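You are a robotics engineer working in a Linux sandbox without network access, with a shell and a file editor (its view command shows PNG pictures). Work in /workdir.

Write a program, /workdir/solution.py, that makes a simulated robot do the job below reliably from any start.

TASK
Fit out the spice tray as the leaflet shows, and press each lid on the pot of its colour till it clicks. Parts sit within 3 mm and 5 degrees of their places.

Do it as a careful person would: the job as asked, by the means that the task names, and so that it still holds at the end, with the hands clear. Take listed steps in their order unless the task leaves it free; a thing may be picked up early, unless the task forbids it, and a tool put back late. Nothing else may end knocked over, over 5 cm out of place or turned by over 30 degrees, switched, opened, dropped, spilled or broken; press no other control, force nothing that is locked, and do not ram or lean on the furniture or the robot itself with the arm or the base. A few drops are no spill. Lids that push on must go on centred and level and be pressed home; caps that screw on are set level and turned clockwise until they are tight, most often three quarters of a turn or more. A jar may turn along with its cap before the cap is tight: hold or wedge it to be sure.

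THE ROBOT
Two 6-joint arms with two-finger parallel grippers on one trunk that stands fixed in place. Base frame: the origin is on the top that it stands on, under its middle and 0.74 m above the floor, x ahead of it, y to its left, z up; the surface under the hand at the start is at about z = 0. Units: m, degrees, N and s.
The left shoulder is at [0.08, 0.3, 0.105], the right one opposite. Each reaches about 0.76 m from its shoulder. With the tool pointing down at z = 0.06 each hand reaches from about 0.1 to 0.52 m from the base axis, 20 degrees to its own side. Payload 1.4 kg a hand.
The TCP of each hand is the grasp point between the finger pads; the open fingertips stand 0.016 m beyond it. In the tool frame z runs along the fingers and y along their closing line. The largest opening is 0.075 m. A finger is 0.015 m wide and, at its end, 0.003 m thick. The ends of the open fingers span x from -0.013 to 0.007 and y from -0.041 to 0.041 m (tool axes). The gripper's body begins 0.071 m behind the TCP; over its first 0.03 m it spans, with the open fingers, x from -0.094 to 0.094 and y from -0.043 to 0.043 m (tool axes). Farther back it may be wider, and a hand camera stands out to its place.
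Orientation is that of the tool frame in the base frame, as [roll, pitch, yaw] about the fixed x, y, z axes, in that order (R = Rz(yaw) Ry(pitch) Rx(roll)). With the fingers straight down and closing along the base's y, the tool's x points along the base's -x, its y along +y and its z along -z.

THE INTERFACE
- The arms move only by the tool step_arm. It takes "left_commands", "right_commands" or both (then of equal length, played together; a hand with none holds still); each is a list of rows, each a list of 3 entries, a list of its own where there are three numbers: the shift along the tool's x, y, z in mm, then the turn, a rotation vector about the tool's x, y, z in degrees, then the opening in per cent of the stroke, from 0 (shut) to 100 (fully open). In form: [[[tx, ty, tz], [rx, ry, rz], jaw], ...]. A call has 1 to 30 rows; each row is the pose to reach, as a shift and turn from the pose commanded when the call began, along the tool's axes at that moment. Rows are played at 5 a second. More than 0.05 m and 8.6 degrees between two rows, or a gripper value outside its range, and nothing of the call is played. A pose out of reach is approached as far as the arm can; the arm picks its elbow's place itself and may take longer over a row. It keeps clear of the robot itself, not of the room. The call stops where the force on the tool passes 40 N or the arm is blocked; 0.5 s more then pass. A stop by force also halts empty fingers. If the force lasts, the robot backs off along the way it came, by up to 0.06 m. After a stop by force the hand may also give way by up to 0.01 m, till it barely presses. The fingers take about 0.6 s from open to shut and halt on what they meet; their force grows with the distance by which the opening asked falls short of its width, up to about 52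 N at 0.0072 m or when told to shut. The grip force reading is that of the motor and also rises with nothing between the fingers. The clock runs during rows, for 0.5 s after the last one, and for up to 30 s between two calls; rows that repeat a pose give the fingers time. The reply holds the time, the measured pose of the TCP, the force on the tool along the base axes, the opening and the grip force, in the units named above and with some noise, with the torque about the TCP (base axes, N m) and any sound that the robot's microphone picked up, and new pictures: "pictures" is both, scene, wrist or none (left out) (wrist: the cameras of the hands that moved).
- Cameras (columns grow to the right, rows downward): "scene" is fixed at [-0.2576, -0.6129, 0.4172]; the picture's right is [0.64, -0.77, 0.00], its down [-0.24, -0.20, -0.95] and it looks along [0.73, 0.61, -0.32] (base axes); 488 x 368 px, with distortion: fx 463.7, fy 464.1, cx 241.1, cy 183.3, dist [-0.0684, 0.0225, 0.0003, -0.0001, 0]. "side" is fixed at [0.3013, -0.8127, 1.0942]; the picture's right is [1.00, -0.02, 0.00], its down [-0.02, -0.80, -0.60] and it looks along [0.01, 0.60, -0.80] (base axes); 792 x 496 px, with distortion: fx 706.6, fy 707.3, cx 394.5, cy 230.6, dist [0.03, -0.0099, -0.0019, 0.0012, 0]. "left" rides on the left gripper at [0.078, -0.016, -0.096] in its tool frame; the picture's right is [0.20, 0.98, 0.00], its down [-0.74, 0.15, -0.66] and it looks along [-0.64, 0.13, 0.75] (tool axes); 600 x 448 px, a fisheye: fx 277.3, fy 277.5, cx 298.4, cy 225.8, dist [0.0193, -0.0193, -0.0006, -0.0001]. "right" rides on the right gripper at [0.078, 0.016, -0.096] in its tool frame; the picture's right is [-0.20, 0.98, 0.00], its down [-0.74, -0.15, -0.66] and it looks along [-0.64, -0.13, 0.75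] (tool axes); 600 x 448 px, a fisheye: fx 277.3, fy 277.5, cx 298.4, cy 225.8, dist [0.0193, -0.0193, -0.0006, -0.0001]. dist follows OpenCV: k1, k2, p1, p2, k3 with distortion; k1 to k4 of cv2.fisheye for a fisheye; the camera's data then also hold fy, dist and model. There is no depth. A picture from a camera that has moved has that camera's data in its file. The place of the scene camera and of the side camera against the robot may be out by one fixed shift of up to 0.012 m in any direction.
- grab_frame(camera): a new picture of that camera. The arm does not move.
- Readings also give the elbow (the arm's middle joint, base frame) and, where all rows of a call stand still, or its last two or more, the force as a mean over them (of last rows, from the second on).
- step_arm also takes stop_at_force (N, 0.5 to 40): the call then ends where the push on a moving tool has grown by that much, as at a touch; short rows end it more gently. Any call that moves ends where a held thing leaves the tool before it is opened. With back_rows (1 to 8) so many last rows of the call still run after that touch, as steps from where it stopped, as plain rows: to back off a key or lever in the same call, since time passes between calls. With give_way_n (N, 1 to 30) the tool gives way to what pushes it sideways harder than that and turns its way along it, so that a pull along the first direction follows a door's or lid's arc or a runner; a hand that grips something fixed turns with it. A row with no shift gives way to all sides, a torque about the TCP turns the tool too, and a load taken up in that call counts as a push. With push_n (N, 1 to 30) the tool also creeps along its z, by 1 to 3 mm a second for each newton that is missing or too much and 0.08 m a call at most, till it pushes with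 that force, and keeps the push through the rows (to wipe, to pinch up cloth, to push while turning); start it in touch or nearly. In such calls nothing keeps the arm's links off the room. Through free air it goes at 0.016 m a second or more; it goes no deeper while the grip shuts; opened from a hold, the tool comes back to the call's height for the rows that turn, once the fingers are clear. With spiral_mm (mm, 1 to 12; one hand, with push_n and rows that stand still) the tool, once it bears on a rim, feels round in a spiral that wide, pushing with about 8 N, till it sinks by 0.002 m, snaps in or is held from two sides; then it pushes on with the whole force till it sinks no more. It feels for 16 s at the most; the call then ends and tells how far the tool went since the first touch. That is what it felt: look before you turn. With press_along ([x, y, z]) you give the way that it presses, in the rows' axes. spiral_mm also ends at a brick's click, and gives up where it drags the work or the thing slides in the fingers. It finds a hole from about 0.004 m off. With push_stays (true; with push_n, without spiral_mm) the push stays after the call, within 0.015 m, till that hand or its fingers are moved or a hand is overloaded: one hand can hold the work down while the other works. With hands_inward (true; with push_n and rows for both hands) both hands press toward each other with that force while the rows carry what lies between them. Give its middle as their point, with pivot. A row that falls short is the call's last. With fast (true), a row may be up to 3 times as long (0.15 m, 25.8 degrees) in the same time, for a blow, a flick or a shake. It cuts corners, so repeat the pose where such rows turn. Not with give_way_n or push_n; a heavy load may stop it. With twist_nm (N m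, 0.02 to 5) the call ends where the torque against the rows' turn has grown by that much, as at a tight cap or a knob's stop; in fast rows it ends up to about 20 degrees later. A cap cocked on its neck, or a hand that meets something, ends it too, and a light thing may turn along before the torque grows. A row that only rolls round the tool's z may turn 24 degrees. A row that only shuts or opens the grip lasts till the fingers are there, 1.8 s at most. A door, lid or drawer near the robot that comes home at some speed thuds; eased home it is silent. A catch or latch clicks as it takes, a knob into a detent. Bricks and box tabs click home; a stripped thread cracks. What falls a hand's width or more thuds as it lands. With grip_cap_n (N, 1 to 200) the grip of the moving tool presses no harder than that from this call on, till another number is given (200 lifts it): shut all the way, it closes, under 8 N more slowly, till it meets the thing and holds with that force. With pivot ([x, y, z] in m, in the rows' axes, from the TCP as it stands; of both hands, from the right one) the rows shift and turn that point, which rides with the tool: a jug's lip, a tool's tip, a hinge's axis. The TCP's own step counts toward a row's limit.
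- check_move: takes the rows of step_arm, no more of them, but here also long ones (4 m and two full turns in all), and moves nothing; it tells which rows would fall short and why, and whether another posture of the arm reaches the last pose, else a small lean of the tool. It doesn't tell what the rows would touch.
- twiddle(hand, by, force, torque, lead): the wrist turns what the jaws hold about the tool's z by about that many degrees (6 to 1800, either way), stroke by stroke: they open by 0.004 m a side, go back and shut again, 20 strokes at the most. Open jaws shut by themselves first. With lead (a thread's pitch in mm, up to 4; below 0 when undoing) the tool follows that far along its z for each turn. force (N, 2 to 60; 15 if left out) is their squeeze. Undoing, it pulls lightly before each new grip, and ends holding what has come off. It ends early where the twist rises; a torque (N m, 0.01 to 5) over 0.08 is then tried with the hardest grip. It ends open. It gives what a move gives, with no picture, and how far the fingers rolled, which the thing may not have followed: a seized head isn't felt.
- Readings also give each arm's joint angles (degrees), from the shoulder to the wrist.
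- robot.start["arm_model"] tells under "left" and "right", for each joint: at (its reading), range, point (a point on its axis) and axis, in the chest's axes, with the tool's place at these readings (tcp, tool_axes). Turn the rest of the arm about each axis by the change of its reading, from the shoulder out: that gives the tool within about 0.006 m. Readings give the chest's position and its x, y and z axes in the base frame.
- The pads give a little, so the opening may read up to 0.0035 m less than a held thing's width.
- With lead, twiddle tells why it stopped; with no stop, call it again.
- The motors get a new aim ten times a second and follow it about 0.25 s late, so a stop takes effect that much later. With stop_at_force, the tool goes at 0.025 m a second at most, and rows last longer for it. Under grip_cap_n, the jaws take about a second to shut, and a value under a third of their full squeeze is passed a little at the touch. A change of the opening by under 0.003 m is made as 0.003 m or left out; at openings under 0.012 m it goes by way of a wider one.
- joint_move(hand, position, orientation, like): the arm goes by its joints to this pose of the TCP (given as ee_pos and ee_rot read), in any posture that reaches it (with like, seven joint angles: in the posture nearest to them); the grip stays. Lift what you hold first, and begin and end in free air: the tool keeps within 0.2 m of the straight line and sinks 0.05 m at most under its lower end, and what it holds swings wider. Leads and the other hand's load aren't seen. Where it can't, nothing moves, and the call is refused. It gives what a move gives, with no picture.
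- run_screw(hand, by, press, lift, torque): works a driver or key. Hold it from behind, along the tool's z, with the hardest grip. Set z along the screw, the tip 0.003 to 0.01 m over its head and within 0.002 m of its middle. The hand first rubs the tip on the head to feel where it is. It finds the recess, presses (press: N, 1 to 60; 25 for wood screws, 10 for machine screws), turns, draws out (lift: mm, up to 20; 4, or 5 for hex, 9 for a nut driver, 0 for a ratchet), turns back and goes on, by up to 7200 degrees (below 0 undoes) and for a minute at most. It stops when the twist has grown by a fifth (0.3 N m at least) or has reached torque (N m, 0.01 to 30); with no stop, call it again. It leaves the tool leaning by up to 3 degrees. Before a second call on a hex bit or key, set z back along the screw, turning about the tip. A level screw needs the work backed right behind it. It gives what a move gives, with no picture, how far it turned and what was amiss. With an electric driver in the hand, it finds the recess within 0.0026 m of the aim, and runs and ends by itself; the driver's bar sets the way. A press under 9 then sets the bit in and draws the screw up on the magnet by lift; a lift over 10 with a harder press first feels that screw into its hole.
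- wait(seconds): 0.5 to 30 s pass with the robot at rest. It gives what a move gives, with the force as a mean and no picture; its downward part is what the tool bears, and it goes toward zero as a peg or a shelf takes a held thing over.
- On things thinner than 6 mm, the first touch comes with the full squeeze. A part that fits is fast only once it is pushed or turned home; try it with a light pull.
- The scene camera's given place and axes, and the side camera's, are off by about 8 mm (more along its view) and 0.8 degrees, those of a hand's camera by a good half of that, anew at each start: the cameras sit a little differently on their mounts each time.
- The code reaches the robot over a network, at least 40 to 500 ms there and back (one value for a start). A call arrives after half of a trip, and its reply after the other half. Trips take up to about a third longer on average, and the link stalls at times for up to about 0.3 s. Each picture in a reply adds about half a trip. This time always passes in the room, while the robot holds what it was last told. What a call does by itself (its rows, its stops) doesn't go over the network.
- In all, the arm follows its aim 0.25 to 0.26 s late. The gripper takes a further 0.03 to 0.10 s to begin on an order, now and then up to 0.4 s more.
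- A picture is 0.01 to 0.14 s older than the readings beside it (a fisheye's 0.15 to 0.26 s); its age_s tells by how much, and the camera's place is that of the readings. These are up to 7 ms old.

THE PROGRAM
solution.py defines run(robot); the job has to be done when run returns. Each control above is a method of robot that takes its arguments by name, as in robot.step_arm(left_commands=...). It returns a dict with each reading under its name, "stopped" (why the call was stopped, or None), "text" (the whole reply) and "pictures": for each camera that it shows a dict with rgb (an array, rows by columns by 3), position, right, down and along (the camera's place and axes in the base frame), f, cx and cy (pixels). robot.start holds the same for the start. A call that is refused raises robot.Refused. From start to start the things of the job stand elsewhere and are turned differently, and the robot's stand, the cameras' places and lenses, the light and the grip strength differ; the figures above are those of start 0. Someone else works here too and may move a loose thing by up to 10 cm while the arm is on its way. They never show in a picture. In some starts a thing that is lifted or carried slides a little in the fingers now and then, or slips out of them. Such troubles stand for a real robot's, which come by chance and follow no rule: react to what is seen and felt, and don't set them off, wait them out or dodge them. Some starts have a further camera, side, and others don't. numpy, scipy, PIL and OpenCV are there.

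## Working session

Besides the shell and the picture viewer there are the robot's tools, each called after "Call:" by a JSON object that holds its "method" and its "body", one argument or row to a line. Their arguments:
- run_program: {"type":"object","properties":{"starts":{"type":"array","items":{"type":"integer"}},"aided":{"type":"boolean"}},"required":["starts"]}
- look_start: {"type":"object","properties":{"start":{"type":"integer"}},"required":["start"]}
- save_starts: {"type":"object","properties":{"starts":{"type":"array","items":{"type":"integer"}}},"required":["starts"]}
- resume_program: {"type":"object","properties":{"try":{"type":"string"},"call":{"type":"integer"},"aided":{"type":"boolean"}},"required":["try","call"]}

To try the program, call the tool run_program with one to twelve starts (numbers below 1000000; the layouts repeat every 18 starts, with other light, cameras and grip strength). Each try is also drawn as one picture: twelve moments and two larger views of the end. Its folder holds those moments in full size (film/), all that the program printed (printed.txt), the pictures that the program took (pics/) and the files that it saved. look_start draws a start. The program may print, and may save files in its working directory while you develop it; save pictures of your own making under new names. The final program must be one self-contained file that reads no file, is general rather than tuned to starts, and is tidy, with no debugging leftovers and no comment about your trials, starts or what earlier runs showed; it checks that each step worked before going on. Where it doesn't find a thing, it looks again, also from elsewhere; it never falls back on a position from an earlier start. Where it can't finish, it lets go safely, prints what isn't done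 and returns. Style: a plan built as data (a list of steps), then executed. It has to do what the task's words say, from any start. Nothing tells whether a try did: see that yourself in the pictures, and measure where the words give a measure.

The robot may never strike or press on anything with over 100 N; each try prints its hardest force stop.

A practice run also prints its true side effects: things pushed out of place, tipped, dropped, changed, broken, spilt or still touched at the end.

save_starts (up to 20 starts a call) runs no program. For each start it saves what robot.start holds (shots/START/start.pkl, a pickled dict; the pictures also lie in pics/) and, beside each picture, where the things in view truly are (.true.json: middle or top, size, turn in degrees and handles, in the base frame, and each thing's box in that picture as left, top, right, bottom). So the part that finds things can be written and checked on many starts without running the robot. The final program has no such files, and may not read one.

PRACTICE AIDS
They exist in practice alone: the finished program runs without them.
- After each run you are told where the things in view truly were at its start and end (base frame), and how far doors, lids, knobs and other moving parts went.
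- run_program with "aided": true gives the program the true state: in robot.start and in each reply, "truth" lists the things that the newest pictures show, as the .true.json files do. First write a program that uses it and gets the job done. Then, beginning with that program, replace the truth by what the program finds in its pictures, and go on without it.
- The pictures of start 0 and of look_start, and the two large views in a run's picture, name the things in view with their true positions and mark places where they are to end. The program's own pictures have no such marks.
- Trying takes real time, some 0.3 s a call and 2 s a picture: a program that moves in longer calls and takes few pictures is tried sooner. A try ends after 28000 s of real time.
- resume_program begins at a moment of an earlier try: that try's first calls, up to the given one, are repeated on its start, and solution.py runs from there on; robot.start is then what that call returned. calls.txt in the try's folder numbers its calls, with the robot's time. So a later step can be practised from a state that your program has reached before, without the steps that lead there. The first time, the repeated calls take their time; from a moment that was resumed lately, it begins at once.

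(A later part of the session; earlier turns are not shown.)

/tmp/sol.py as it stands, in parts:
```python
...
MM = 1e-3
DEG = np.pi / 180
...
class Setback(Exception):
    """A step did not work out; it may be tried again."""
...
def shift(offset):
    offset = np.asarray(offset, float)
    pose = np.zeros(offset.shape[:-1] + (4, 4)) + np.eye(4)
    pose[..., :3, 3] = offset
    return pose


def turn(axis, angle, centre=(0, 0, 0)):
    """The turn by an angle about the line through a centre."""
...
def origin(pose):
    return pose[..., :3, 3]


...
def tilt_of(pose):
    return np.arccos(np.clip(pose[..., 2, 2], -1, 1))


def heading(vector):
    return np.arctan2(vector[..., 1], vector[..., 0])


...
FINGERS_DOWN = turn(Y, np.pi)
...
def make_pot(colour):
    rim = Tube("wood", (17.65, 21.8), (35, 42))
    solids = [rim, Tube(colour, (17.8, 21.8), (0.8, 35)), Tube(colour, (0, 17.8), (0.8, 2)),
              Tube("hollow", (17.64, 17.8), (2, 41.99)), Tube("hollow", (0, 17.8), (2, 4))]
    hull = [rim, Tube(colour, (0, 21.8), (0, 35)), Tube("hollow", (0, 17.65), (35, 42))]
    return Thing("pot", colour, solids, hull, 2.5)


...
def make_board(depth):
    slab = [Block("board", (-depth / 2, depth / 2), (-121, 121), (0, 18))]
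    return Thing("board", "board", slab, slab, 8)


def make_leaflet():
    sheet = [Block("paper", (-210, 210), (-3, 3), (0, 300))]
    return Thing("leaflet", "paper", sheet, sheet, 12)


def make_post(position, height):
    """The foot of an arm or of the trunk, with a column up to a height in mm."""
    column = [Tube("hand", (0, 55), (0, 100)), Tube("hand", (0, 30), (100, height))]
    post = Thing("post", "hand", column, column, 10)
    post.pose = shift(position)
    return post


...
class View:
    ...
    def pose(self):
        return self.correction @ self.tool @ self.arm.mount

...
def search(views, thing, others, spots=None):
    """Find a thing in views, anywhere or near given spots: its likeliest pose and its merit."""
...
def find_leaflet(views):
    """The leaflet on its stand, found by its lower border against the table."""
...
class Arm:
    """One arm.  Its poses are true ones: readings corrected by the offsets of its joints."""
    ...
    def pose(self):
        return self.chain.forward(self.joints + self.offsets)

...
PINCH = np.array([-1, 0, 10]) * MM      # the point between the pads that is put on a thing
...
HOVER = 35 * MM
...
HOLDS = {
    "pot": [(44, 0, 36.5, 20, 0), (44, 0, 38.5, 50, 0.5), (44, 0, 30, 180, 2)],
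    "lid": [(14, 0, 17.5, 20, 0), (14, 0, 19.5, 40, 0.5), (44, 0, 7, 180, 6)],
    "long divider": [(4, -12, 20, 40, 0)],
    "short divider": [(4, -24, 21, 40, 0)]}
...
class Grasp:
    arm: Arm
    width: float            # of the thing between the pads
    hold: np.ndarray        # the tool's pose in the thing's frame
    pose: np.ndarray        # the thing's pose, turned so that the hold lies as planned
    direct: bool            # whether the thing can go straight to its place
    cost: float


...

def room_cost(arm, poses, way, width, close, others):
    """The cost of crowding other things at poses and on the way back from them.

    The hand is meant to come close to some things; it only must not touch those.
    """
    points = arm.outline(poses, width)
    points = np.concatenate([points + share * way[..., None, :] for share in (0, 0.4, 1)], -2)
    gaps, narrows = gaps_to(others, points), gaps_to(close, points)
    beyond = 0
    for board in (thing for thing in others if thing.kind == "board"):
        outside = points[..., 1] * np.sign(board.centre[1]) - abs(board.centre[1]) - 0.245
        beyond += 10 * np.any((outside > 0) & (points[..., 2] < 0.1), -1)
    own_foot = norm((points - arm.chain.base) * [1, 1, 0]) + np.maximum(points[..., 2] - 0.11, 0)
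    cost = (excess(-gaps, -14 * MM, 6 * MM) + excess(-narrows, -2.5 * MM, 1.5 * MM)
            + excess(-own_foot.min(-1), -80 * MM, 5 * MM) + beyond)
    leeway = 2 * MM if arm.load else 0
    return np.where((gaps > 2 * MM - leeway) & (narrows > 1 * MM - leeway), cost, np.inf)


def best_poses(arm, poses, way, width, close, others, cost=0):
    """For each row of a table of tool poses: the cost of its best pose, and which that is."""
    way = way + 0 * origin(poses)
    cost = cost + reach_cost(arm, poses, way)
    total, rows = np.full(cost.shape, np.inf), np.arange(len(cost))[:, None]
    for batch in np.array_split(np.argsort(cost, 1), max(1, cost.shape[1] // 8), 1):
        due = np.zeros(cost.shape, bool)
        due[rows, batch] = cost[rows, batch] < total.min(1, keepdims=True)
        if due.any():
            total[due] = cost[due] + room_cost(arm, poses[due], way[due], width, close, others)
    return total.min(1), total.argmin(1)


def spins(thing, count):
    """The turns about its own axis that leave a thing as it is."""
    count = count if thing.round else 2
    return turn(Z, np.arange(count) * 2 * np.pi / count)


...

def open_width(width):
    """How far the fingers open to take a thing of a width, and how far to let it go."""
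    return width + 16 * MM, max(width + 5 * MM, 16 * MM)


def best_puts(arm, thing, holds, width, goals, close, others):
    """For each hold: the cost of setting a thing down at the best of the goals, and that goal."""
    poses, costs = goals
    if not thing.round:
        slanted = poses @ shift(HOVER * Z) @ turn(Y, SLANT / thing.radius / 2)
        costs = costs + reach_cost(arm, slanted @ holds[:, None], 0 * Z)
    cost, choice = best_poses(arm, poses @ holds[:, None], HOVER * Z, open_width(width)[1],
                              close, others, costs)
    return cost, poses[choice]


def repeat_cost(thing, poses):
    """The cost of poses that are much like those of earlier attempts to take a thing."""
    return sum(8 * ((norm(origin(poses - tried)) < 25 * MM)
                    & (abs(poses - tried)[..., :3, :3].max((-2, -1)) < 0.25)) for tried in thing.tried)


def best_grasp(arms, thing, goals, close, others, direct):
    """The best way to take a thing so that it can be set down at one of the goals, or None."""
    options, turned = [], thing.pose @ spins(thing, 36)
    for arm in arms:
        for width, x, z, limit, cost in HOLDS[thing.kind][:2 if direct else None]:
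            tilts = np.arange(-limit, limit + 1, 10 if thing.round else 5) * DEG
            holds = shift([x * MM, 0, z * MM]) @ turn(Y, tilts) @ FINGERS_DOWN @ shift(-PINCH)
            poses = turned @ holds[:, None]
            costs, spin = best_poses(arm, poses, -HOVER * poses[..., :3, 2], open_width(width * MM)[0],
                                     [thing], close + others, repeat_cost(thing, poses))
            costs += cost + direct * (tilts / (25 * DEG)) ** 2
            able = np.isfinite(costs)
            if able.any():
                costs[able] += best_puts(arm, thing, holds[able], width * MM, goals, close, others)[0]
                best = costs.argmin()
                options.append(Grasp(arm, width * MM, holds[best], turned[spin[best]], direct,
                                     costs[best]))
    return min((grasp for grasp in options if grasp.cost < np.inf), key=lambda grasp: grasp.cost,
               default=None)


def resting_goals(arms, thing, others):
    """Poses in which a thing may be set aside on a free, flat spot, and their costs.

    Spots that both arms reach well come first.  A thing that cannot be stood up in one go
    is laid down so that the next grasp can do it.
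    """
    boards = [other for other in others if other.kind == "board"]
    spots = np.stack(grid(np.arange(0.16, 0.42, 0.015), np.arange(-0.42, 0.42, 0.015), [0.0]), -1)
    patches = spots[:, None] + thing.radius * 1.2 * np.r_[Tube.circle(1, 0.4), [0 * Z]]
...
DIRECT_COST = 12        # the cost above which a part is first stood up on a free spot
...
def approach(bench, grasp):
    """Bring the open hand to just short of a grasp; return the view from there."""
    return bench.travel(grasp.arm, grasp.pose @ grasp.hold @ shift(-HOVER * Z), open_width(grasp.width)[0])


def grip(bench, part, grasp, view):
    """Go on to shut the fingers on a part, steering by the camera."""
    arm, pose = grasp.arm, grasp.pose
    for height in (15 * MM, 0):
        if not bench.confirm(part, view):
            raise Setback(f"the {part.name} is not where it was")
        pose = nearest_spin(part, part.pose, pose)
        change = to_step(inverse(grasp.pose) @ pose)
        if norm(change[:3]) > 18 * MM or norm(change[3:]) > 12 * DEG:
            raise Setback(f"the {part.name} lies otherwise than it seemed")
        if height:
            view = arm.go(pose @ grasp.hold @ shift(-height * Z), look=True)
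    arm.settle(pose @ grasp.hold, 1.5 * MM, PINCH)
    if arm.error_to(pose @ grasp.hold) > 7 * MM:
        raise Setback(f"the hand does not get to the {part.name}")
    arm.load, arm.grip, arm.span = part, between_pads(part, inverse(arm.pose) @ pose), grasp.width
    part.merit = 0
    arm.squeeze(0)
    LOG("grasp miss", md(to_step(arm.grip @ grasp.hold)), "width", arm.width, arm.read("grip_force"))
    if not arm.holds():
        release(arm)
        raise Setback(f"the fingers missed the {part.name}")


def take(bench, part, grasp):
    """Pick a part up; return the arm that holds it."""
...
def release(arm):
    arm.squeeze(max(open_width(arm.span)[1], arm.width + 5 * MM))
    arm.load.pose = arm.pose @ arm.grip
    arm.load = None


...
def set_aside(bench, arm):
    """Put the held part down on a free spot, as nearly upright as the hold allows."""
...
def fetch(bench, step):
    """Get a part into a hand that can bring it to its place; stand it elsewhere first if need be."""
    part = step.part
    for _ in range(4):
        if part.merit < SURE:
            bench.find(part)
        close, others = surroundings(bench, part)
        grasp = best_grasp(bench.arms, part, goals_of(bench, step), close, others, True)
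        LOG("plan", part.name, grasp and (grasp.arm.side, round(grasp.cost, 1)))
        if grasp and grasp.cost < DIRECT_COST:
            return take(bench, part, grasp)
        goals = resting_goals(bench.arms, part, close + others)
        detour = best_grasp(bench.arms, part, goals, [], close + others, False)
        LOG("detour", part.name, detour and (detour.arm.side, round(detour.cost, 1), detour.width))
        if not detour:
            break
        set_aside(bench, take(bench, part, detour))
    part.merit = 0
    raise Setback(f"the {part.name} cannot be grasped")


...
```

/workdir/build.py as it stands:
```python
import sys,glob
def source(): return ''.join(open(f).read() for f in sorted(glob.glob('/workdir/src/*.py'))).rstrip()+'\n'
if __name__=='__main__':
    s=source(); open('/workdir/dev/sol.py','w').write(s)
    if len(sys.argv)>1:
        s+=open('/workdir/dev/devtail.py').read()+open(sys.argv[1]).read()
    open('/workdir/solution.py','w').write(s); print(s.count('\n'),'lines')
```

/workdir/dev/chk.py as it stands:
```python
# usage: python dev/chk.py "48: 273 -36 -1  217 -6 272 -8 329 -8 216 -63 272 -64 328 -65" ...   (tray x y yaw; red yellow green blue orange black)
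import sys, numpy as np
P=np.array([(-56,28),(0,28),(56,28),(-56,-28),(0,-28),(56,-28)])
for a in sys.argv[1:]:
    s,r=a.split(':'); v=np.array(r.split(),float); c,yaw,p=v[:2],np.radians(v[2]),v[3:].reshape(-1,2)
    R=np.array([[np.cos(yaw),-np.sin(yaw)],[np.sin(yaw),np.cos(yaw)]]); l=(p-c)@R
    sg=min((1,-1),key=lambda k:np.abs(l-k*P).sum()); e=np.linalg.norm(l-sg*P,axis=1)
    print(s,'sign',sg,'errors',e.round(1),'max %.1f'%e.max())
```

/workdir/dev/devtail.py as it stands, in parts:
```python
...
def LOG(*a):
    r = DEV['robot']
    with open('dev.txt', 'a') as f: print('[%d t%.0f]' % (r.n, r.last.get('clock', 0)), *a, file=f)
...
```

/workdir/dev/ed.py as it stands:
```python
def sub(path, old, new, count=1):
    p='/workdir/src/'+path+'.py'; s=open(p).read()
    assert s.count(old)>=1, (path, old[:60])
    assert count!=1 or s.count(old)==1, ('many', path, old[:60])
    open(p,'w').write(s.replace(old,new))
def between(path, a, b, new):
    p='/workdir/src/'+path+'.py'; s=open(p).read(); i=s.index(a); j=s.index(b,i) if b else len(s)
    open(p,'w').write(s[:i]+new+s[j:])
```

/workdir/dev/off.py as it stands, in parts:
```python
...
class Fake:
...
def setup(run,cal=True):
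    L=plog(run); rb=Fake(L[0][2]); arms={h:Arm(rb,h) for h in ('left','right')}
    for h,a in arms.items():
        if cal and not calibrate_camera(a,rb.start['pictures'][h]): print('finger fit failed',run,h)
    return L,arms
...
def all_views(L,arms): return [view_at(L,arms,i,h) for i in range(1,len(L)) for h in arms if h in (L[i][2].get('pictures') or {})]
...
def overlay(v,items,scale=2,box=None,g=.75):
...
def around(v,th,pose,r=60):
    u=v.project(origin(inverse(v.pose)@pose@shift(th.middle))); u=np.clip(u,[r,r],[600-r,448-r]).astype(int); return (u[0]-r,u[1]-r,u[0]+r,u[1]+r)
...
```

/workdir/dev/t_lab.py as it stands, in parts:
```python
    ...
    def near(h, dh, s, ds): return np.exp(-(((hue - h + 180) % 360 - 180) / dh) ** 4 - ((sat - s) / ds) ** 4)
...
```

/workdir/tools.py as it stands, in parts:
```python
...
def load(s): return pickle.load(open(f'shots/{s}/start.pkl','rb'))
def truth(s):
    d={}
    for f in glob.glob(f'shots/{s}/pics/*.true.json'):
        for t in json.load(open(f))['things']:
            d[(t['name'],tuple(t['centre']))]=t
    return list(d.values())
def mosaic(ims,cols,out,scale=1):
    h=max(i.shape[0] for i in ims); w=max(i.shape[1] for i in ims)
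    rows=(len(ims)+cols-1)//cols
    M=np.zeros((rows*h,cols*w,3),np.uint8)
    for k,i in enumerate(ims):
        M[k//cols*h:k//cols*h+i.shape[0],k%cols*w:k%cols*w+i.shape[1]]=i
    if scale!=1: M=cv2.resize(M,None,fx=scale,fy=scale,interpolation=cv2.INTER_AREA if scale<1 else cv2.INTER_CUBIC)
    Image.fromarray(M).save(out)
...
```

View /workdir/pics/m.png

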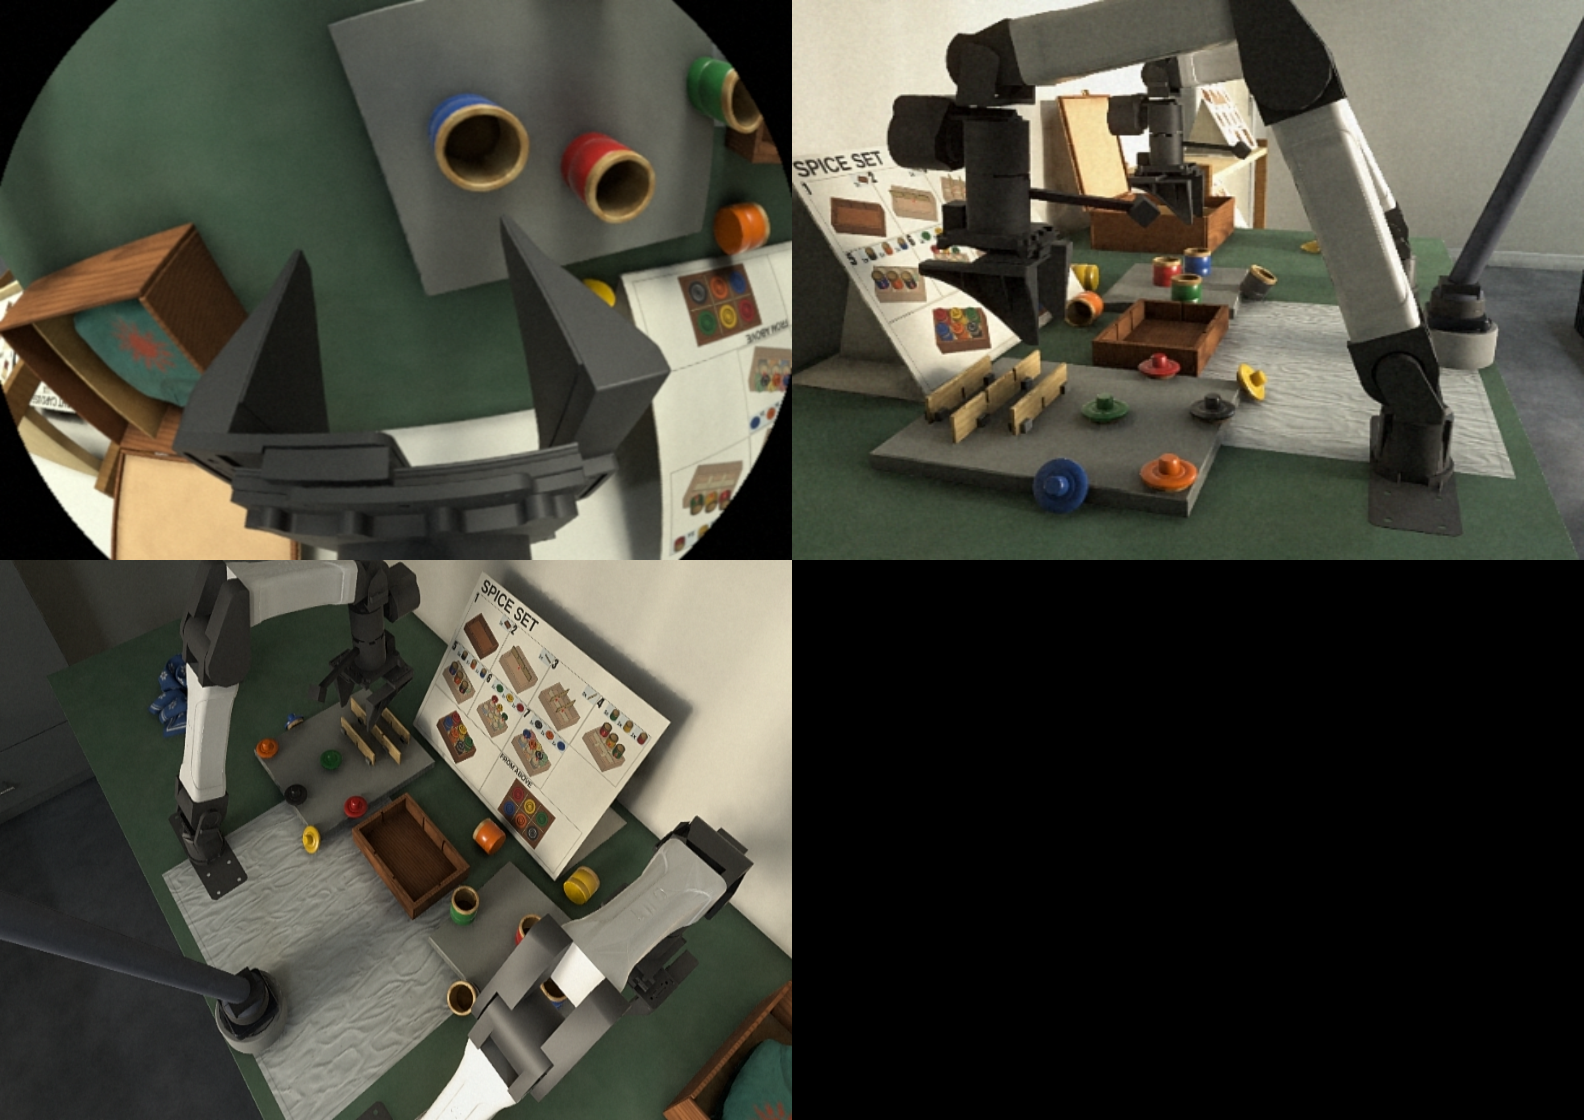

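```bash
cd /workdir && python - <<'E'
import sys; sys.path.insert(0,'dev')
from off import *
CAL=pickle.load(open('dev/cal.pkl','rb')); run='007_start35'
L,arms=setup(run,False)
for h,a in arms.items(): a.mount,a.offsets=CAL[run][0][h]
V=all_views(L,arms); S=V[:4]+V[7:11]; leaf=find_leaflet(S); print(origin(leaf.pose)/MM,heading(leaf.pose[:3,0])/DEG)
print([(t['name'],t['centre']) for t in truth(17) if 'yellow s' in t['name'] or 'orange s' in t['name']])
pot=make_pot('yellow'); pot.pose,m=search(V,pot,[leaf]); print(pot.centre/MM,pot.pose[:3,2],m)
R=[v for v in V if v.arm.side=='right']
mosaic([overlay(v,[(leaf,leaf.pose),(pot,pot.pose)],4,around(v,pot,pot.pose,60)) for v in R[:6]],3,'pics/m.png')
E
```

```text
[540.  70.   0.] 86.0
[('yellow spice pot', [0.55, -0.165, 0.022]), ('orange spice pot', [0.484, -0.003, 0.022])]
[ 551.53 -179.26   23.85] [ 1.    0.07 -0.01] 0.5697532167310455
```

View /workdir/pics/m.png

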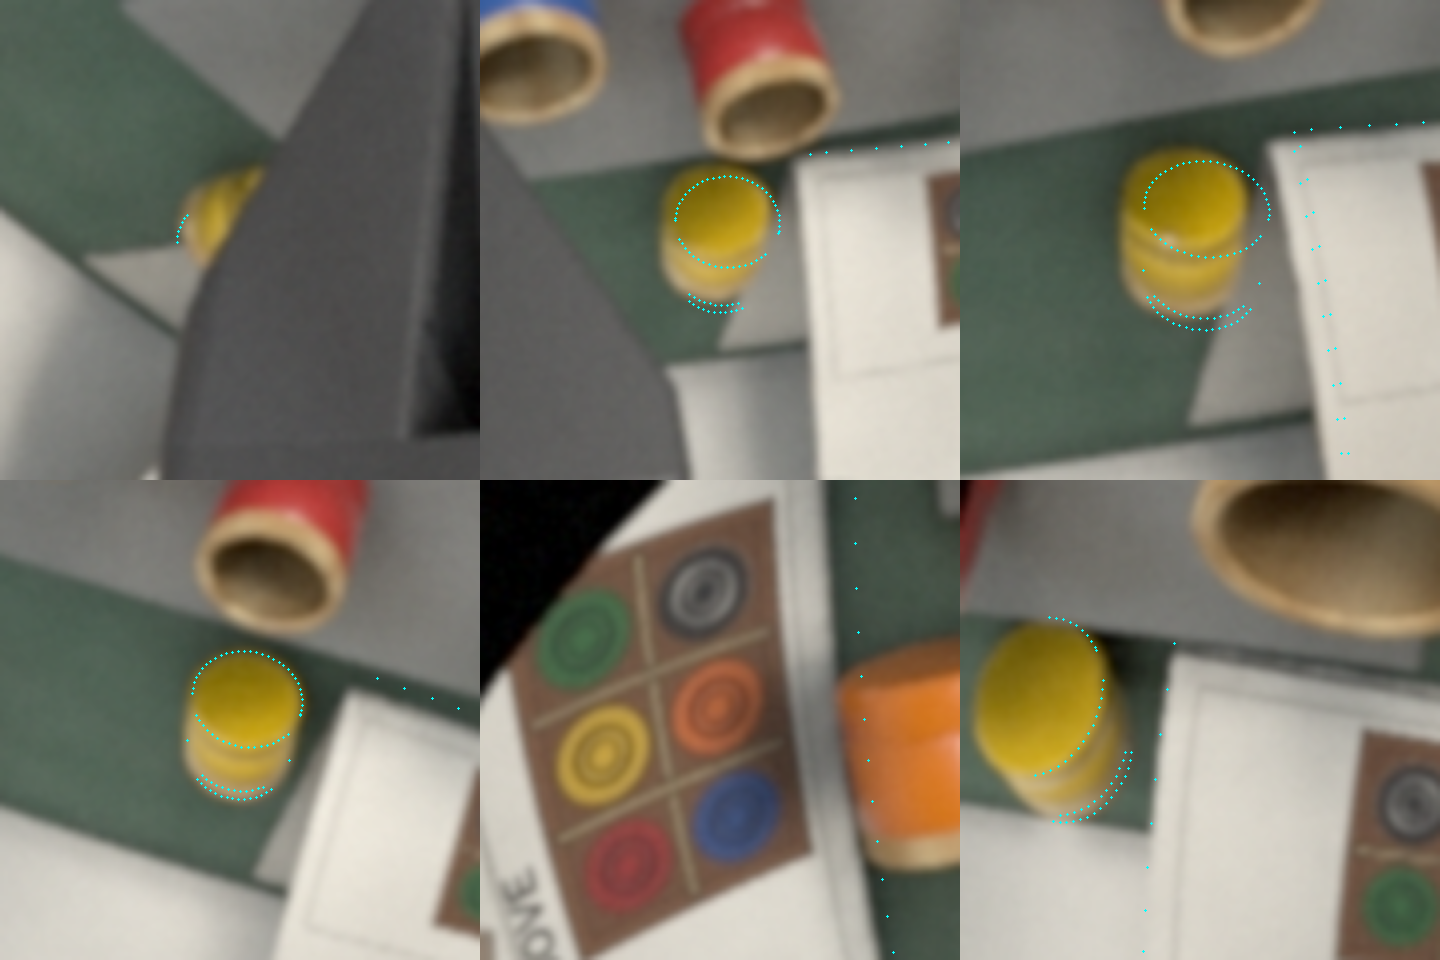

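```bash
cd /workdir && cat > dev/t_17.py <<'E'
from off import *
s=17; st=load(s); arms=[Arm(Fake(st),h) for h in ('left','right')]; T=[t for t in map(make,truth(s)) if t]
rack=[t for t in T if t.kind=='long divider'][0].centre*[1,1,0]
B=[make_board(280),make_board(200)]; B[0].pose=shift(rack+[-.078,0,0]); B[1].pose=shift(rack+[-.083,-.492,0])
t=[t for t in T if t.name=='yellow pot'][0]; t.pose=shift(t.centre)@turn(Z,6*DEG)@turn(Y,np.pi/2)@shift(-t.middle)
for gap in (0,5,10,15,20,30,50):
  o=[]
  for lx in (.53,.545):
    leaf=make_leaflet(); leaf.pose=shift([lx,-.143+.21+gap*MM,0])@turn(Z,90*DEG)@turn(X,30*DEG)
    oth=[x for x in T if x is not t]+B+[leaf,make_post([0,0,0],600)]+[make_post(a.chain.base,140) for a in arms]
    R=resting_goals(arms,t,oth); r=best_grasp(arms,t,R,[],oth,False)
    o.append(r and '%s phi %.0f cost %.0f tilt %.0f'%(r.arm.side,np.degrees(np.arctan2(-r.hold[0,2],-r.hold[2,2])),r.cost,tilt_of(r.pose@r.hold@FINGERS_DOWN)/DEG))
  print(gap,o)
E
python dev/t_17.py
```

```text
0 [None, None]
5 [None, None]
10 [None, None]
15 [None, 'right phi -120 cost 32 tilt 36']
20 ['right phi -110 cost 31 tilt 28', 'right phi -120 cost 32 tilt 31']
30 ['right phi -110 cost 31 tilt 28', 'right phi -110 cost 31 tilt 28']
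50 ['right phi -110 cost 29 tilt 22', 'right phi -110 cost 29 tilt 22']
```

```bash
cd /workdir && grep -n "\.direct\|open_width\|best_poses(\|room_cost(" src/*.py | cut -c1-150; python - <<'E'
import sys; sys.path.insert(0,'/workdir/dev')
from ed import *
sub('g_planning','''    direct: bool            # whether the thing can go straight to its place
''','''    opening: float          # of the fingers on their way to the thing
''')
sub('g_planning','def room_cost(arm, poses, way, width, close, others):','def room_cost(arm, poses, way, width, close, others, leeway):')
sub('g_planning','''    leeway = 2 * MM if arm.load else 0
    return np.where((gaps > 2 * MM - leeway) & (narrows > 1 * MM - leeway), cost, np.inf)''','''    least = 0 if arm.load else 2 * MM
    return np.where((gaps > least - leeway) & (narrows > least - MM), cost, np.inf)''')
sub('g_planning','def best_poses(arm, poses, way, width, close, others, cost=0):','def best_poses(arm, poses, way, width, close, others, cost=0, leeway=0):')
sub('g_planning','width, close, others)\n    return total.min(1)','width, close, others, leeway)\n    return total.min(1)')
between('g_planning','def open_width','def best_puts','''def release_width(width):
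    """How far the fingers open to let go of a thing of a width."""
    return max(width + 5 * MM, 16 * MM)


''')
sub('g_planning','''HOVER * Z, open_width(width)[1],
                              close, others, costs)''','''HOVER * Z, release_width(width),
                              close, others, costs)''')
between('g_planning','def best_grasp','def resting_goals','''def best_grasp(arms, thing, goals, close, others, direct, leeway=0):
    """The best way to take a thing so that it can be set down at one of the goals, or None.

    A direct grasp is one that suits the work in the tray.  With leeway, the fingers open
    less, and may brush what is near.
    """
    options, turned = [], thing.pose @ spins(thing, 36)
    for arm in arms:
        for width, x, z, limit, cost in HOLDS[thing.kind][:2 if direct else None]:
            tilts = np.arange(-limit, limit + 1, 10 if thing.round else 5) * DEG
            holds = shift([x * MM, 0, z * MM]) @ turn(Y, tilts) @ FINGERS_DOWN @ shift(-PINCH)
            poses, opening = turned @ holds[:, None], (width + 16) * MM - leeway
            costs, spin = best_poses(arm, poses, -HOVER * poses[..., :3, 2], opening, [thing],
                                     close + others, repeat_cost(thing, poses), leeway)
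            costs += cost + direct * (tilts / (25 * DEG)) ** 2
            able = np.isfinite(costs)
            if able.any():
                costs[able] += best_puts(arm, thing, holds[able], width * MM, goals, close, others)[0]
                best = costs.argmin()
                options.append(Grasp(arm, width * MM, holds[best], turned[spin[best]], opening,
                                     costs[best]))
    return min((grasp for grasp in options if grasp.cost < np.inf), key=lambda grasp: grasp.cost,
               default=None)


''')
sub('i_skills','open_width(grasp.width)[0])','grasp.opening)')
sub('i_skills','max(open_width(arm.span)[1], arm.width + 5 * MM)','release_width(max(arm.span, arm.width))')
between('i_skills','''        if grasp and grasp.cost < DIRECT_COST:''','''    part.merit = 0
    raise Setback(f"the {part.name} cannot be grasped")''','''        if grasp and grasp.cost < DIRECT_COST:
            return take(bench, part, grasp)
        task = bench.arms, part, resting_goals(bench.arms, part, close + others), [], close + others, False
        detour = best_grasp(*task) or best_grasp(*task, leeway=8 * MM)
        LOG("detour", part.name, detour and (detour.arm.side, round(detour.cost, 1), detour.width, detour.opening))
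        if not detour:
            break
        set_aside(bench, take(bench, part, detour))
''')
E
sed -i 's/r=best_grasp(arms,t,R,\[\],oth,False)/r=best_grasp(arms,t,R,[],oth,False) or best_grasp(arms,t,R,[],oth,False,.008)/' dev/t_17.py; python dev/t_17.py; python build.py dev/x_full.py
```

```text
src/g_planning.py:56:def room_cost(arm, poses, way, width, close, others):
src/g_planning.py:75:def best_poses(arm, poses, way, width, close, others, cost=0):
src/g_planning.py:84:            total[due] = cost[due] + room_cost(arm, poses[due], way[due], width, close, others)
src/g_planning.py:100:def open_width(width):
src/g_planning.py:111:    cost, choice = best_poses(arm, poses @ holds[:, None], HOVER * Z, open_width(width)[1],
src/g_planning.py:130:            costs, spin = best_poses(arm, poses, -HOVER * poses[..., :3, 2], open_width(width * MM)[0],
src/i_skills.py:16:    return bench.travel(grasp.arm, grasp.pose @ grasp.hold @ shift(-HOVER * Z), open_width(grasp.width)[0])
src/i_skills.py:53:    arm.squeeze(max(open_width(arm.span)[1], arm.width + 5 * MM))
src/i_skills.py:263:    plans = [(arm, *best_poses(arm, bench.tray.pose @ shift(4 * MM * Z) @ tools, HOVER * Z, 0,
0 ['right phi -110 cost 35 tilt 22', 'right phi -110 cost 36 tilt 28']
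5 ['right phi -110 cost 35 tilt 22', 'right phi -110 cost 36 tilt 28']
10 ['right phi -110 cost 33 tilt 28', 'right phi -120 cost 33 tilt 36']
15 ['right phi -110 cost 31 tilt 28', 'right phi -120 cost 32 tilt 36']
20 ['right phi -110 cost 31 tilt 28', 'right phi -120 cost 32 tilt 31']
30 ['right phi -110 cost 31 tilt 28', 'right phi -110 cost 31 tilt 28']
50 ['right phi -110 cost 29 tilt 22', 'right phi -110 cost 29 tilt 22']
2116 lines
```

Call:
{"method": "run_program", "body": {
  "starts": [71,67,69,56]
}}

```text
start 71: the program ran to its end; ended at 1357 s after 579 calls; force stops 0; side effects: none; picture: runs/030_start71/film.png
truly, at the start (base frame, m): spice tray middle [0.348, 0.06, 0.018], turned -90.0 degrees; long divider middle [0.446, 0.305, 0.032], turned -90.0 degrees; short divider middle [0.403, 0.305, 0.032], turned -90.0 degrees; short divider middle [0.489, 0.305, 0.032], turned -90.0 degrees; red spice pot middle [0.413, -0.176, 0.039], turned -171.0 degrees; yellow spice pot middle [0.55, -0.165, 0.022], turned -84.0 degrees; green spice pot middle [0.356, -0.077, 0.039], turned 104.0 degrees; blue spice pot middle [0.382, -0.253, 0.039], turned -113.0 degrees; orange spice pot middle [0.484, -0.003, 0.022], turned 3.0 degrees; black spice pot middle [0.27, -0.18, 0.028], turned -179.0 degrees; red pot lid middle [0.319, 0.189, 0.03], turned -173.0 degrees; yellow pot lid middle [0.216, 0.187, 0.021], turned 139.0 degrees; green pot lid middle [0.338, 0.305, 0.03], turned -90.0 degrees; blue pot lid middle [0.328, 0.436, 0.022], turned 74.0 degrees; orange pot lid middle [0.249, 0.403, 0.03], turned -12.0 degrees; black pot lid middle [0.241, 0.278, 0.03], turned -66.0 degrees
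truly, at the end (base frame, m): spice tray middle [0.348, 0.06, 0.018], turned -90.0 degrees; long divider middle [0.348, 0.06, 0.022], turned -90.0 degrees; short divider middle [0.348, 0.032, 0.022], turned -180.0 degrees; short divider middle [0.348, 0.088, 0.022], turned -180.0 degrees; red spice pot middle [0.377, 0.116, 0.029], turned -128.0 degrees; yellow spice pot middle [0.376, 0.06, 0.029], turned -34.0 degrees; green spice pot middle [0.375, 0.004, 0.029], turned 112.0 degrees; blue spice pot middle [0.321, 0.116, 0.029], turned -70.0 degrees; orange spice pot middle [0.321, 0.06, 0.029], turned 112.0 degrees; black spice pot middle [0.322, 0.005, 0.029], turned 137.0 degrees; red pot lid middle [0.377, 0.116, 0.056], turned 176.0 degrees; yellow pot lid middle [0.376, 0.06, 0.056], turned -117.0 degrees; green pot lid middle [0.375, 0.004, 0.056], turned -122.0 degrees; blue pot lid middle [0.321, 0.116, 0.056], turned -27.0 degrees; orange pot lid middle [0.321, 0.06, 0.056], turned -83.0 degrees; black pot lid middle [0.322, 0.005, 0.056], turned -141.0 degrees
setback: the hand does not get to the yellow pot
setback: the yellow pot is not where it was
setback: the yellow pot is not where it was
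setback: the black pot is not where it was
setback: the black pot is not where it was
setback: the orange pot is not where it was
setback: the orange pot is not where it was
setback: the orange pot is not where it was
all steps are done

start 67: the program ran to its end; ended at 1042 s after 508 calls; force stops 2, the hardest at 40 N; side effects: none; picture: runs/030_start67/film.png
truly, at the start (base frame, m): spice tray middle [0.313, -0.003, 0.018], turned -87.0 degrees; long divider middle [0.396, 0.255, 0.032], turned -90.0 degrees; short divider middle [0.353, 0.255, 0.032], turned -90.0 degrees; short divider middle [0.439, 0.255, 0.032], turned -90.0 degrees; red spice pot middle [0.202, -0.274, 0.029], turned 100.0 degrees; yellow spice pot middle [0.371, -0.409, 0.022], turned 180.0 degrees; green spice pot middle [0.165, -0.2, 0.022], turned -85.0 degrees; blue spice pot middle [0.482, -0.331, 0.022], turned -94.0 degrees; orange spice pot middle [0.283, -0.203, 0.039], turned 31.0 degrees; black spice pot middle [0.4, -0.245, 0.039], turned -72.0 degrees; red pot lid middle [0.339, 0.148, 0.03], turned 5.0 degrees; yellow pot lid middle [0.291, 0.261, 0.03], turned 119.0 degrees; green pot lid middle [0.441, 0.123, 0.021], turned 134.0 degrees; blue pot lid middle [0.316, 0.359, 0.03], turned 141.0 degrees; orange pot lid middle [0.386, 0.386, 0.022], turned -171.0 degrees; black pot lid middle [0.182, 0.238, 0.03], turned -83.0 degrees
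truly, at the end (base frame, m): spice tray middle [0.314, -0.002, 0.018], turned -86.0 degrees; long divider middle [0.314, -0.002, 0.022], turned -86.0 degrees; short divider middle [0.316, -0.03, 0.022], turned 3.0 degrees; short divider middle [0.312, 0.026, 0.022], turned 3.0 degrees; red spice pot middle [0.339, 0.055, 0.029], turned -70.0 degrees; yellow spice pot middle [0.342, -0.001, 0.029], turned -9.0 degrees; green spice pot middle [0.346, -0.057, 0.029], turned 13.0 degrees; blue spice pot middle [0.282, 0.052, 0.029], turned -116.0 degrees; orange spice pot middle [0.285, -0.004, 0.029], turned 139.0 degrees; black spice pot middle [0.289, -0.059, 0.029], turned -60.0 degrees; red pot lid middle [0.339, 0.055, 0.056], turned 34.0 degrees; yellow pot lid middle [0.342, -0.001, 0.056], turned 91.0 degrees; green pot lid middle [0.346, -0.057, 0.056], turned 0.0 degrees; blue pot lid middle [0.282, 0.052, 0.056], turned 81.0 degrees; orange pot lid middle [0.285, -0.004, 0.056], turned 41.0 degrees; black pot lid middle [0.289, -0.059, 0.056], turned -66.0 degrees
setback: the green pot is not where it was
setback: the green pot is not where it was
setback: the right arm was stopped: stopped in row 6 (right hand): the force on the tool passed its limit at 40 N (the readings are from after the stop); the commanded pose is now the measured one
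setback: the hand does not get to the yellow pot
setback: the right arm was stopped: stopped in row 9 (right hand): the force on the tool passed its limit at 40 N (the readings are from after the stop); the commanded pose is now the measured one
setback: the hand does not get to the yellow pot
setback: the blue pot is not where it was
all steps are done

start 69: the program ran to its end; ended at 1141 s after 587 calls; force stops 0; side effects: none; picture: runs/030_start69/film.png
truly, at the start (base frame, m): spice tray middle [0.331, -0.037, 0.018], turned -89.0 degrees; long divider middle [0.446, 0.205, 0.032], turned -90.0 degrees; short divider middle [0.403, 0.205, 0.032], turned -90.0 degrees; short divider middle [0.489, 0.205, 0.032], turned -90.0 degrees; red spice pot middle [0.244, -0.257, 0.039], turned 1.0 degrees; yellow spice pot middle [0.452, -0.159, 0.021], turned -174.0 degrees; green spice pot middle [0.172, -0.343, 0.022], turned 91.0 degrees; blue spice pot middle [0.514, -0.343, 0.021], turned -169.0 degrees; orange spice pot middle [0.31, -0.291, 0.039], turned -89.0 degrees; black spice pot middle [0.399, -0.235, 0.039], turned 83.0 degrees; red pot lid middle [0.252, 0.095, 0.03], turned 2.0 degrees; yellow pot lid middle [0.482, 0.047, 0.012], turned 117.0 degrees; green pot lid middle [0.338, 0.205, 0.03], turned -90.0 degrees; blue pot lid middle [0.243, 0.298, 0.03], turned 145.0 degrees; orange pot lid middle [0.403, 0.306, 0.03], turned 21.0 degrees; black pot lid middle [0.213, 0.192, 0.02], turned -148.0 degrees
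truly, at the end (base frame, m): spice tray middle [0.332, -0.038, 0.018], turned -89.0 degrees; long divider middle [0.332, -0.037, 0.022], turned -89.0 degrees; short divider middle [0.332, -0.066, 0.022], turned 1.0 degrees; short divider middle [0.332, -0.01, 0.022], turned 1.0 degrees; red spice pot middle [0.36, 0.02, 0.029], turned 35.0 degrees; yellow spice pot middle [0.358, -0.037, 0.029], turned -143.0 degrees; green spice pot middle [0.36, -0.094, 0.029], turned -14.0 degrees; blue spice pot middle [0.303, 0.017, 0.029], turned -120.0 degrees; orange spice pot middle [0.304, -0.039, 0.029], turned -51.0 degrees; black spice pot middle [0.303, -0.094, 0.029], turned 95.0 degrees; red pot lid middle [0.36, 0.02, 0.056], turned -7.0 degrees; yellow pot lid middle [0.358, -0.037, 0.056], turned 88.0 degrees; green pot lid middle [0.36, -0.094, 0.056], turned -122.0 degrees; blue pot lid middle [0.303, 0.017, 0.056], turned 141.0 degrees; orange pot lid middle [0.304, -0.039, 0.056], turned -29.0 degrees; black pot lid middle [0.303, -0.094, 0.056], turned -93.0 degrees
setback: the hand does not get to the green pot
setback: the hand does not get to the green pot
setback: the hand does not get to the green pot
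setback: the hand does not get to the black lid
setback: the hand does not get to the black lid
setback: row 1 steps farther than a row can; nothing moved
setback: row 1 steps farther than a row can; nothing moved
setback: the orange lid is not where it was
all steps are done

start 56: the program ran to its end; ended at 224 s after 93 calls; force stops 0; side effects: none; picture: runs/030_start56/film.png
truly, at the start (base frame, m): spice tray middle [0.332, -0.039, 0.018], turned -95.0 degrees; long divider middle [0.446, 0.205, 0.032], turned -90.0 degrees; short divider middle [0.403, 0.205, 0.032], turned -90.0 degrees; short divider middle [0.489, 0.205, 0.032], turned -90.0 degrees; red spice pot middle [0.288, -0.29, 0.039], turned 123.0 degrees; yellow spice pot middle [0.393, -0.463, 0.022], turned -175.0 degrees; green spice pot middle [0.468, -0.131, 0.021], turned -150.0 degrees; blue spice pot middle [0.288, -0.364, 0.039], turned 38.0 degrees; orange spice pot middle [0.389, -0.242, 0.039], turned -136.0 degrees; black spice pot middle [0.462, -0.291, 0.039], turned -81.0 degrees; red pot lid middle [0.405, 0.096, 0.03], turned -91.0 degrees; yellow pot lid middle [0.302, 0.11, 0.03], turned 17.0 degrees; green pot lid middle [0.289, 0.182, 0.03], turned 89.0 degrees; blue pot lid middle [0.338, 0.281, 0.03], turned -90.0 degrees; orange pot lid middle [0.251, 0.337, 0.021], turned -36.0 degrees; black pot lid middle [0.231, 0.225, 0.03], turned -90.0 degrees
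truly, at the end (base frame, m): spice tray middle [0.235, -0.046, 0.018], turned -95.0 degrees; long divider middle [0.125, -0.076, 0.014], turned -90.0 degrees; short divider middle [0.403, 0.205, 0.032], turned -90.0 degrees; short divider middle [0.489, 0.205, 0.032], turned -90.0 degrees; red spice pot middle [0.288, -0.29, 0.039], turned 123.0 degrees; yellow spice pot middle [0.393, -0.463, 0.022], turned -175.0 degrees; green spice pot middle [0.468, -0.131, 0.021], turned -150.0 degrees; blue spice pot middle [0.288, -0.364, 0.039], turned 38.0 degrees; orange spice pot middle [0.389, -0.242, 0.039], turned -136.0 degrees; black spice pot middle [0.462, -0.291, 0.039], turned -81.0 degrees; red pot lid middle [0.405, 0.096, 0.03], turned -91.0 degrees; yellow pot lid middle [0.302, 0.11, 0.03], turned 17.0 degrees; green pot lid middle [0.289, 0.182, 0.03], turned 89.0 degrees; blue pot lid middle [0.338, 0.281, 0.03], turned -90.0 degrees; orange pot lid middle [0.251, 0.337, 0.021], turned -36.0 degrees; black pot lid middle [0.231, 0.225, 0.03], turned -90.0 degrees
setback: the tray is not clearly seen
setback: the tray is not clearly seen
setback: the tray is not clearly seen
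setback: the tray is not clearly seen
setback: the tray is not clearly seen
setback: the tray is not clearly seen
not done: slot the long divider, tamp the long divider, slot the short divider, tamp the short divider, slot the short divider, tamp the short divider, stand the green pot, stand the yellow pot, stand the red pot, stand the black pot, stand the orange pot, stand the blue pot, cap the green lid, cap the yellow lid, cap the red lid, cap the black lid, cap the orange lid, cap the blue lid, trim the green lid, trim the yellow lid, trim the red lid, trim the black lid, trim the orange lid, trim the blue lid
```

```bash
cd /workdir; python dev/chk.py "71: 348 60 -90 377 116 376 60 375 4 321 116 321 60 322 5" "67: 314 -2 -86.5 339 55 342 -1 346 -57 282 52 285 -4 289 -59" "69: 332 -38 -89 360 20 358 -37 360 -94 303 17 304 -39 303 -94"; grep -v "stock" runs/030_start56/dev.txt | cut -c1-150 | head -60
```

```text
71 sign 1 errors [1.  0.  1.  1.  1.  2.2] max 2.2
67 sign 1 errors [0.8 0.7 1.  0.7 1.1 0.8] max 1.1
69 sign 1 errors [1.8 2.1 1.1 0.5 0.5 2. ] max 2.1
[16 t45] calibration 1.5848821851735329 6.7009734282955 [-10.05   0.4    0.74   3.6    1.46  -1.32   8.83  -2.43   2.44   1.1    0.69  -2.12]
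[16 t45] calibration 1.585724956467396 6.697725841723192 [-10.05   0.4    0.74   3.6    1.48  -1.31   8.84  -2.41   2.42   1.11   0.69  -2.11]
[16 t45] calibration 1.5847325056688786 6.698747840566653 [-10.05   0.4    0.74   3.61   1.48  -1.31   8.84  -2.41   2.41   1.11   0.7   -2.11]
[16 t45] checkpoint s0
[16 t45] plan long divider ('left', np.float64(1.3))
[18 t80] confirm long divider l moved [-1.1 -0.1 -0.1 -0.1  0.2 -0.4] z 12.6 tilt 0.5 [0.98 0.53]
[19 t81] confirm long divider l moved [-0.5 -0.8  0.3  0.1  0.  -0.1] z 12.9 tilt 0.6 [1.   0.58]
[21 t84] grasp miss [1.13 0.   1.72 0.   0.35 0.  ] width 0.0031 54.5
[22 t85] load long divider l moved [-0.2  0.  -1.3  0.  -0.  -0. ] z 42.3 tilt 1.1 [0.93]
[22 t85] put 0.13713130530499362
[23 t89] tray tray l moved [-0.7  0.6  0.8 -0.2 -0.1  0.1] z 0.8 tilt 0.2 [0.89]
[23 t89] load long divider l moved [ 0. -0. -0. -0. -0.  0.] z 52.5 tilt 0.6 [0.91]
[23 t89] measure [ 2.38  1.18 43.68  0.21 -0.31 -0.29] F [-0.2  1.2 -0.5]
[25 t94] tray tray l moved [-1.4  0.1  0.2  0.3  0.  -0.3] z 1.0 tilt 0.1 [0.92]
[26 t0] witness tray r moved [16.6 -3.   0.5 -0.1  0.   0.9] z 1.5 tilt 0.0 [0.22]
[26 t0] SETBACK the tray is not clearly seen
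[29 t100] load long divider l moved [ 0.3 -0.1 -0.7  0.   0.4 -0. ] z 90.2 tilt 6.8 [1.]
[31 t103] put 0.13832281459110193
[33 t108] tray tray l moved [ 1.1 -0.2 -0.2 -0.3  0.   0.3] z 0.8 tilt 0.2 [0.9]
[33 t108] load long divider l moved [ 0.   0.1  0.  -0.  -0.   0. ] z 48.3 tilt 0.3 [1.]
[33 t108] measure [-2.76 -0.97 39.52  0.21  0.39 -0.02] F [-0.2 -0.6 -0.5]
[35 t113] tray tray l moved [-1.   0.1 -0.   0.2 -0.  -0.2] z 0.7 tilt 0.1 [0.93]
[36 t0] witness tray r moved [-0.3 -3.9  1.1  0.2  0.1 -0.5] z 1.8 tilt 0.3 [0.2]
[36 t0] SETBACK the tray is not clearly seen
[39 t120] load long divider l moved [-0.  0. -0.  0. -0.  0.] z 88.8 tilt 6.3 [0.97]
[41 t122] put 0.13813548667311537
[43 t127] tray tray l moved [ 1.3  0.2  0.2 -0.1  0.   0.2] z 0.9 tilt 0.1 [0.91]
[43 t127] load long divider l moved [-0.  0.  0. -0. -0.  0.] z 48.3 tilt 0.5 [0.99]
[43 t127] measure [-0.13 -1.84 39.42 -0.1   0.61 -0.32] F [ 0.4 -0.1  0.5]
[45 t132] tray tray l moved [-1.2 -0.1 -0.2  0.2  0.1 -0.2] z 0.7 tilt 0.1 [0.91]
[46 t0] witness tray r moved [ 3.6 -4.6 -1.3 -0.1 -0.  -0.3] z -0.6 tilt 0.1 [0.2]
[46 t0] SETBACK the tray is not clearly seen
[49 t139] load long divider l moved [-0.  0. -0. -0. -0. -0.] z 89.9 tilt 6.2 [1.]
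[49 t139] aside 1.8973482055724524 [175. -60.   0.] 0.0
[51 t145] load long divider l moved [-0.2  0.  -0.3 -0.  -1.2  0. ] z 33.8 tilt 0.9 [0.87]
[57 t152] plan long divider ('left', np.float64(0.2))
[58 t153] confirm long divider l moved [ 1.1 -0.7  0.6 -0.1  0.2  0. ] z 1.8 tilt 0.5 [0.97 0.58]
[59 t155] confirm long divider l moved [-0.2  0.3  0.1 -0.  -0.   0. ] z 1.9 tilt 0.5 [0.94 0.59]
[61 t157] grasp miss [-0.46  0.   -0.24  0.    0.28  0.  ] width 0.0031 53.9
[62 t158] load long divider l moved [-0.  0.  0. -0. -0. -0.] z 32.5 tilt 1.0 [0.81]
[62 t158] put 0.13690435489326253
[63 t161] tray tray l moved [ 1.1  0.1  0.1 -0.2 -0.1  0.2] z 0.9 tilt 0.1 [0.91]
[63 t161] load long divider l moved [ 0. -0.  0.  0. -0. -0.] z 49.2 tilt 0.5 [0.94]
[63 t161] measure [ 2.81 -1.59 40.35  0.19 -0.35 -0.38] F [-0.8  0.3 -1.5]
[65 t166] tray tray l moved [-0.8  0.2 -0.3  0.2  0.  -0.1] z 0.6 tilt 0.1 [0.91]
[66 t0] witness tray r moved [ 2.3 -3.7 -0.9 -0.3  0.  -0.5] z -0.3 tilt 0.2 [0.22]
[66 t0] SETBACK the tray is not clearly seen
[69 t173] load long divider l moved [ 0.  0.  0. -0. -0.  0.] z 92.2 tilt 6.2 [0.97]
[71 t176] put 0.13706633709117477
[73 t180] tray tray l moved [ 1.  -0.3  0.  -0.2 -0.1  0.1] z 0.6 tilt 0.1 [0.91]
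[73 t180] load long divider l moved [-0.  0.  0.  0. -0.  0.] z 47.7 tilt 0.6 [0.95]
[73 t180] measure [-1.96 -1.72 39.11 -0.36  0.65 -0.19] F [-0.6  1.4 -0.5]
[75 t185] tray tray l moved [-1.4 -0.  -0.   0.2 -0.  -0.2] z 0.6 tilt 0.1 [0.93]
[76 t0] witness tray r moved [ 1.8 -3.2 -0.5 -0.3  0.1 -0.1] z 0.1 tilt 0.3 [0.22]
[76 t0] SETBACK the tray is not clearly seen
[79 t193] load long divider l moved [-0.  0. -0.  0. -0. -0.] z 92.0 tilt 5.4 [0.95]
[81 t195] put 0.1365317676643502
[83 t200] tray tray l moved [ 1.2  0.3 -0.1 -0.2  0.   0.2] z 0.5 tilt 0.1 [0.91]
[83 t200] load long divider l moved [-0.  0.  0. -0. -0.  0.] z 49.4 tilt 0.4 [0.95]
[83 t200] measure [-1.18 -1.55 40.88 -0.01  0.42 -0.29] F [-0.1  0.4  0.4]
```

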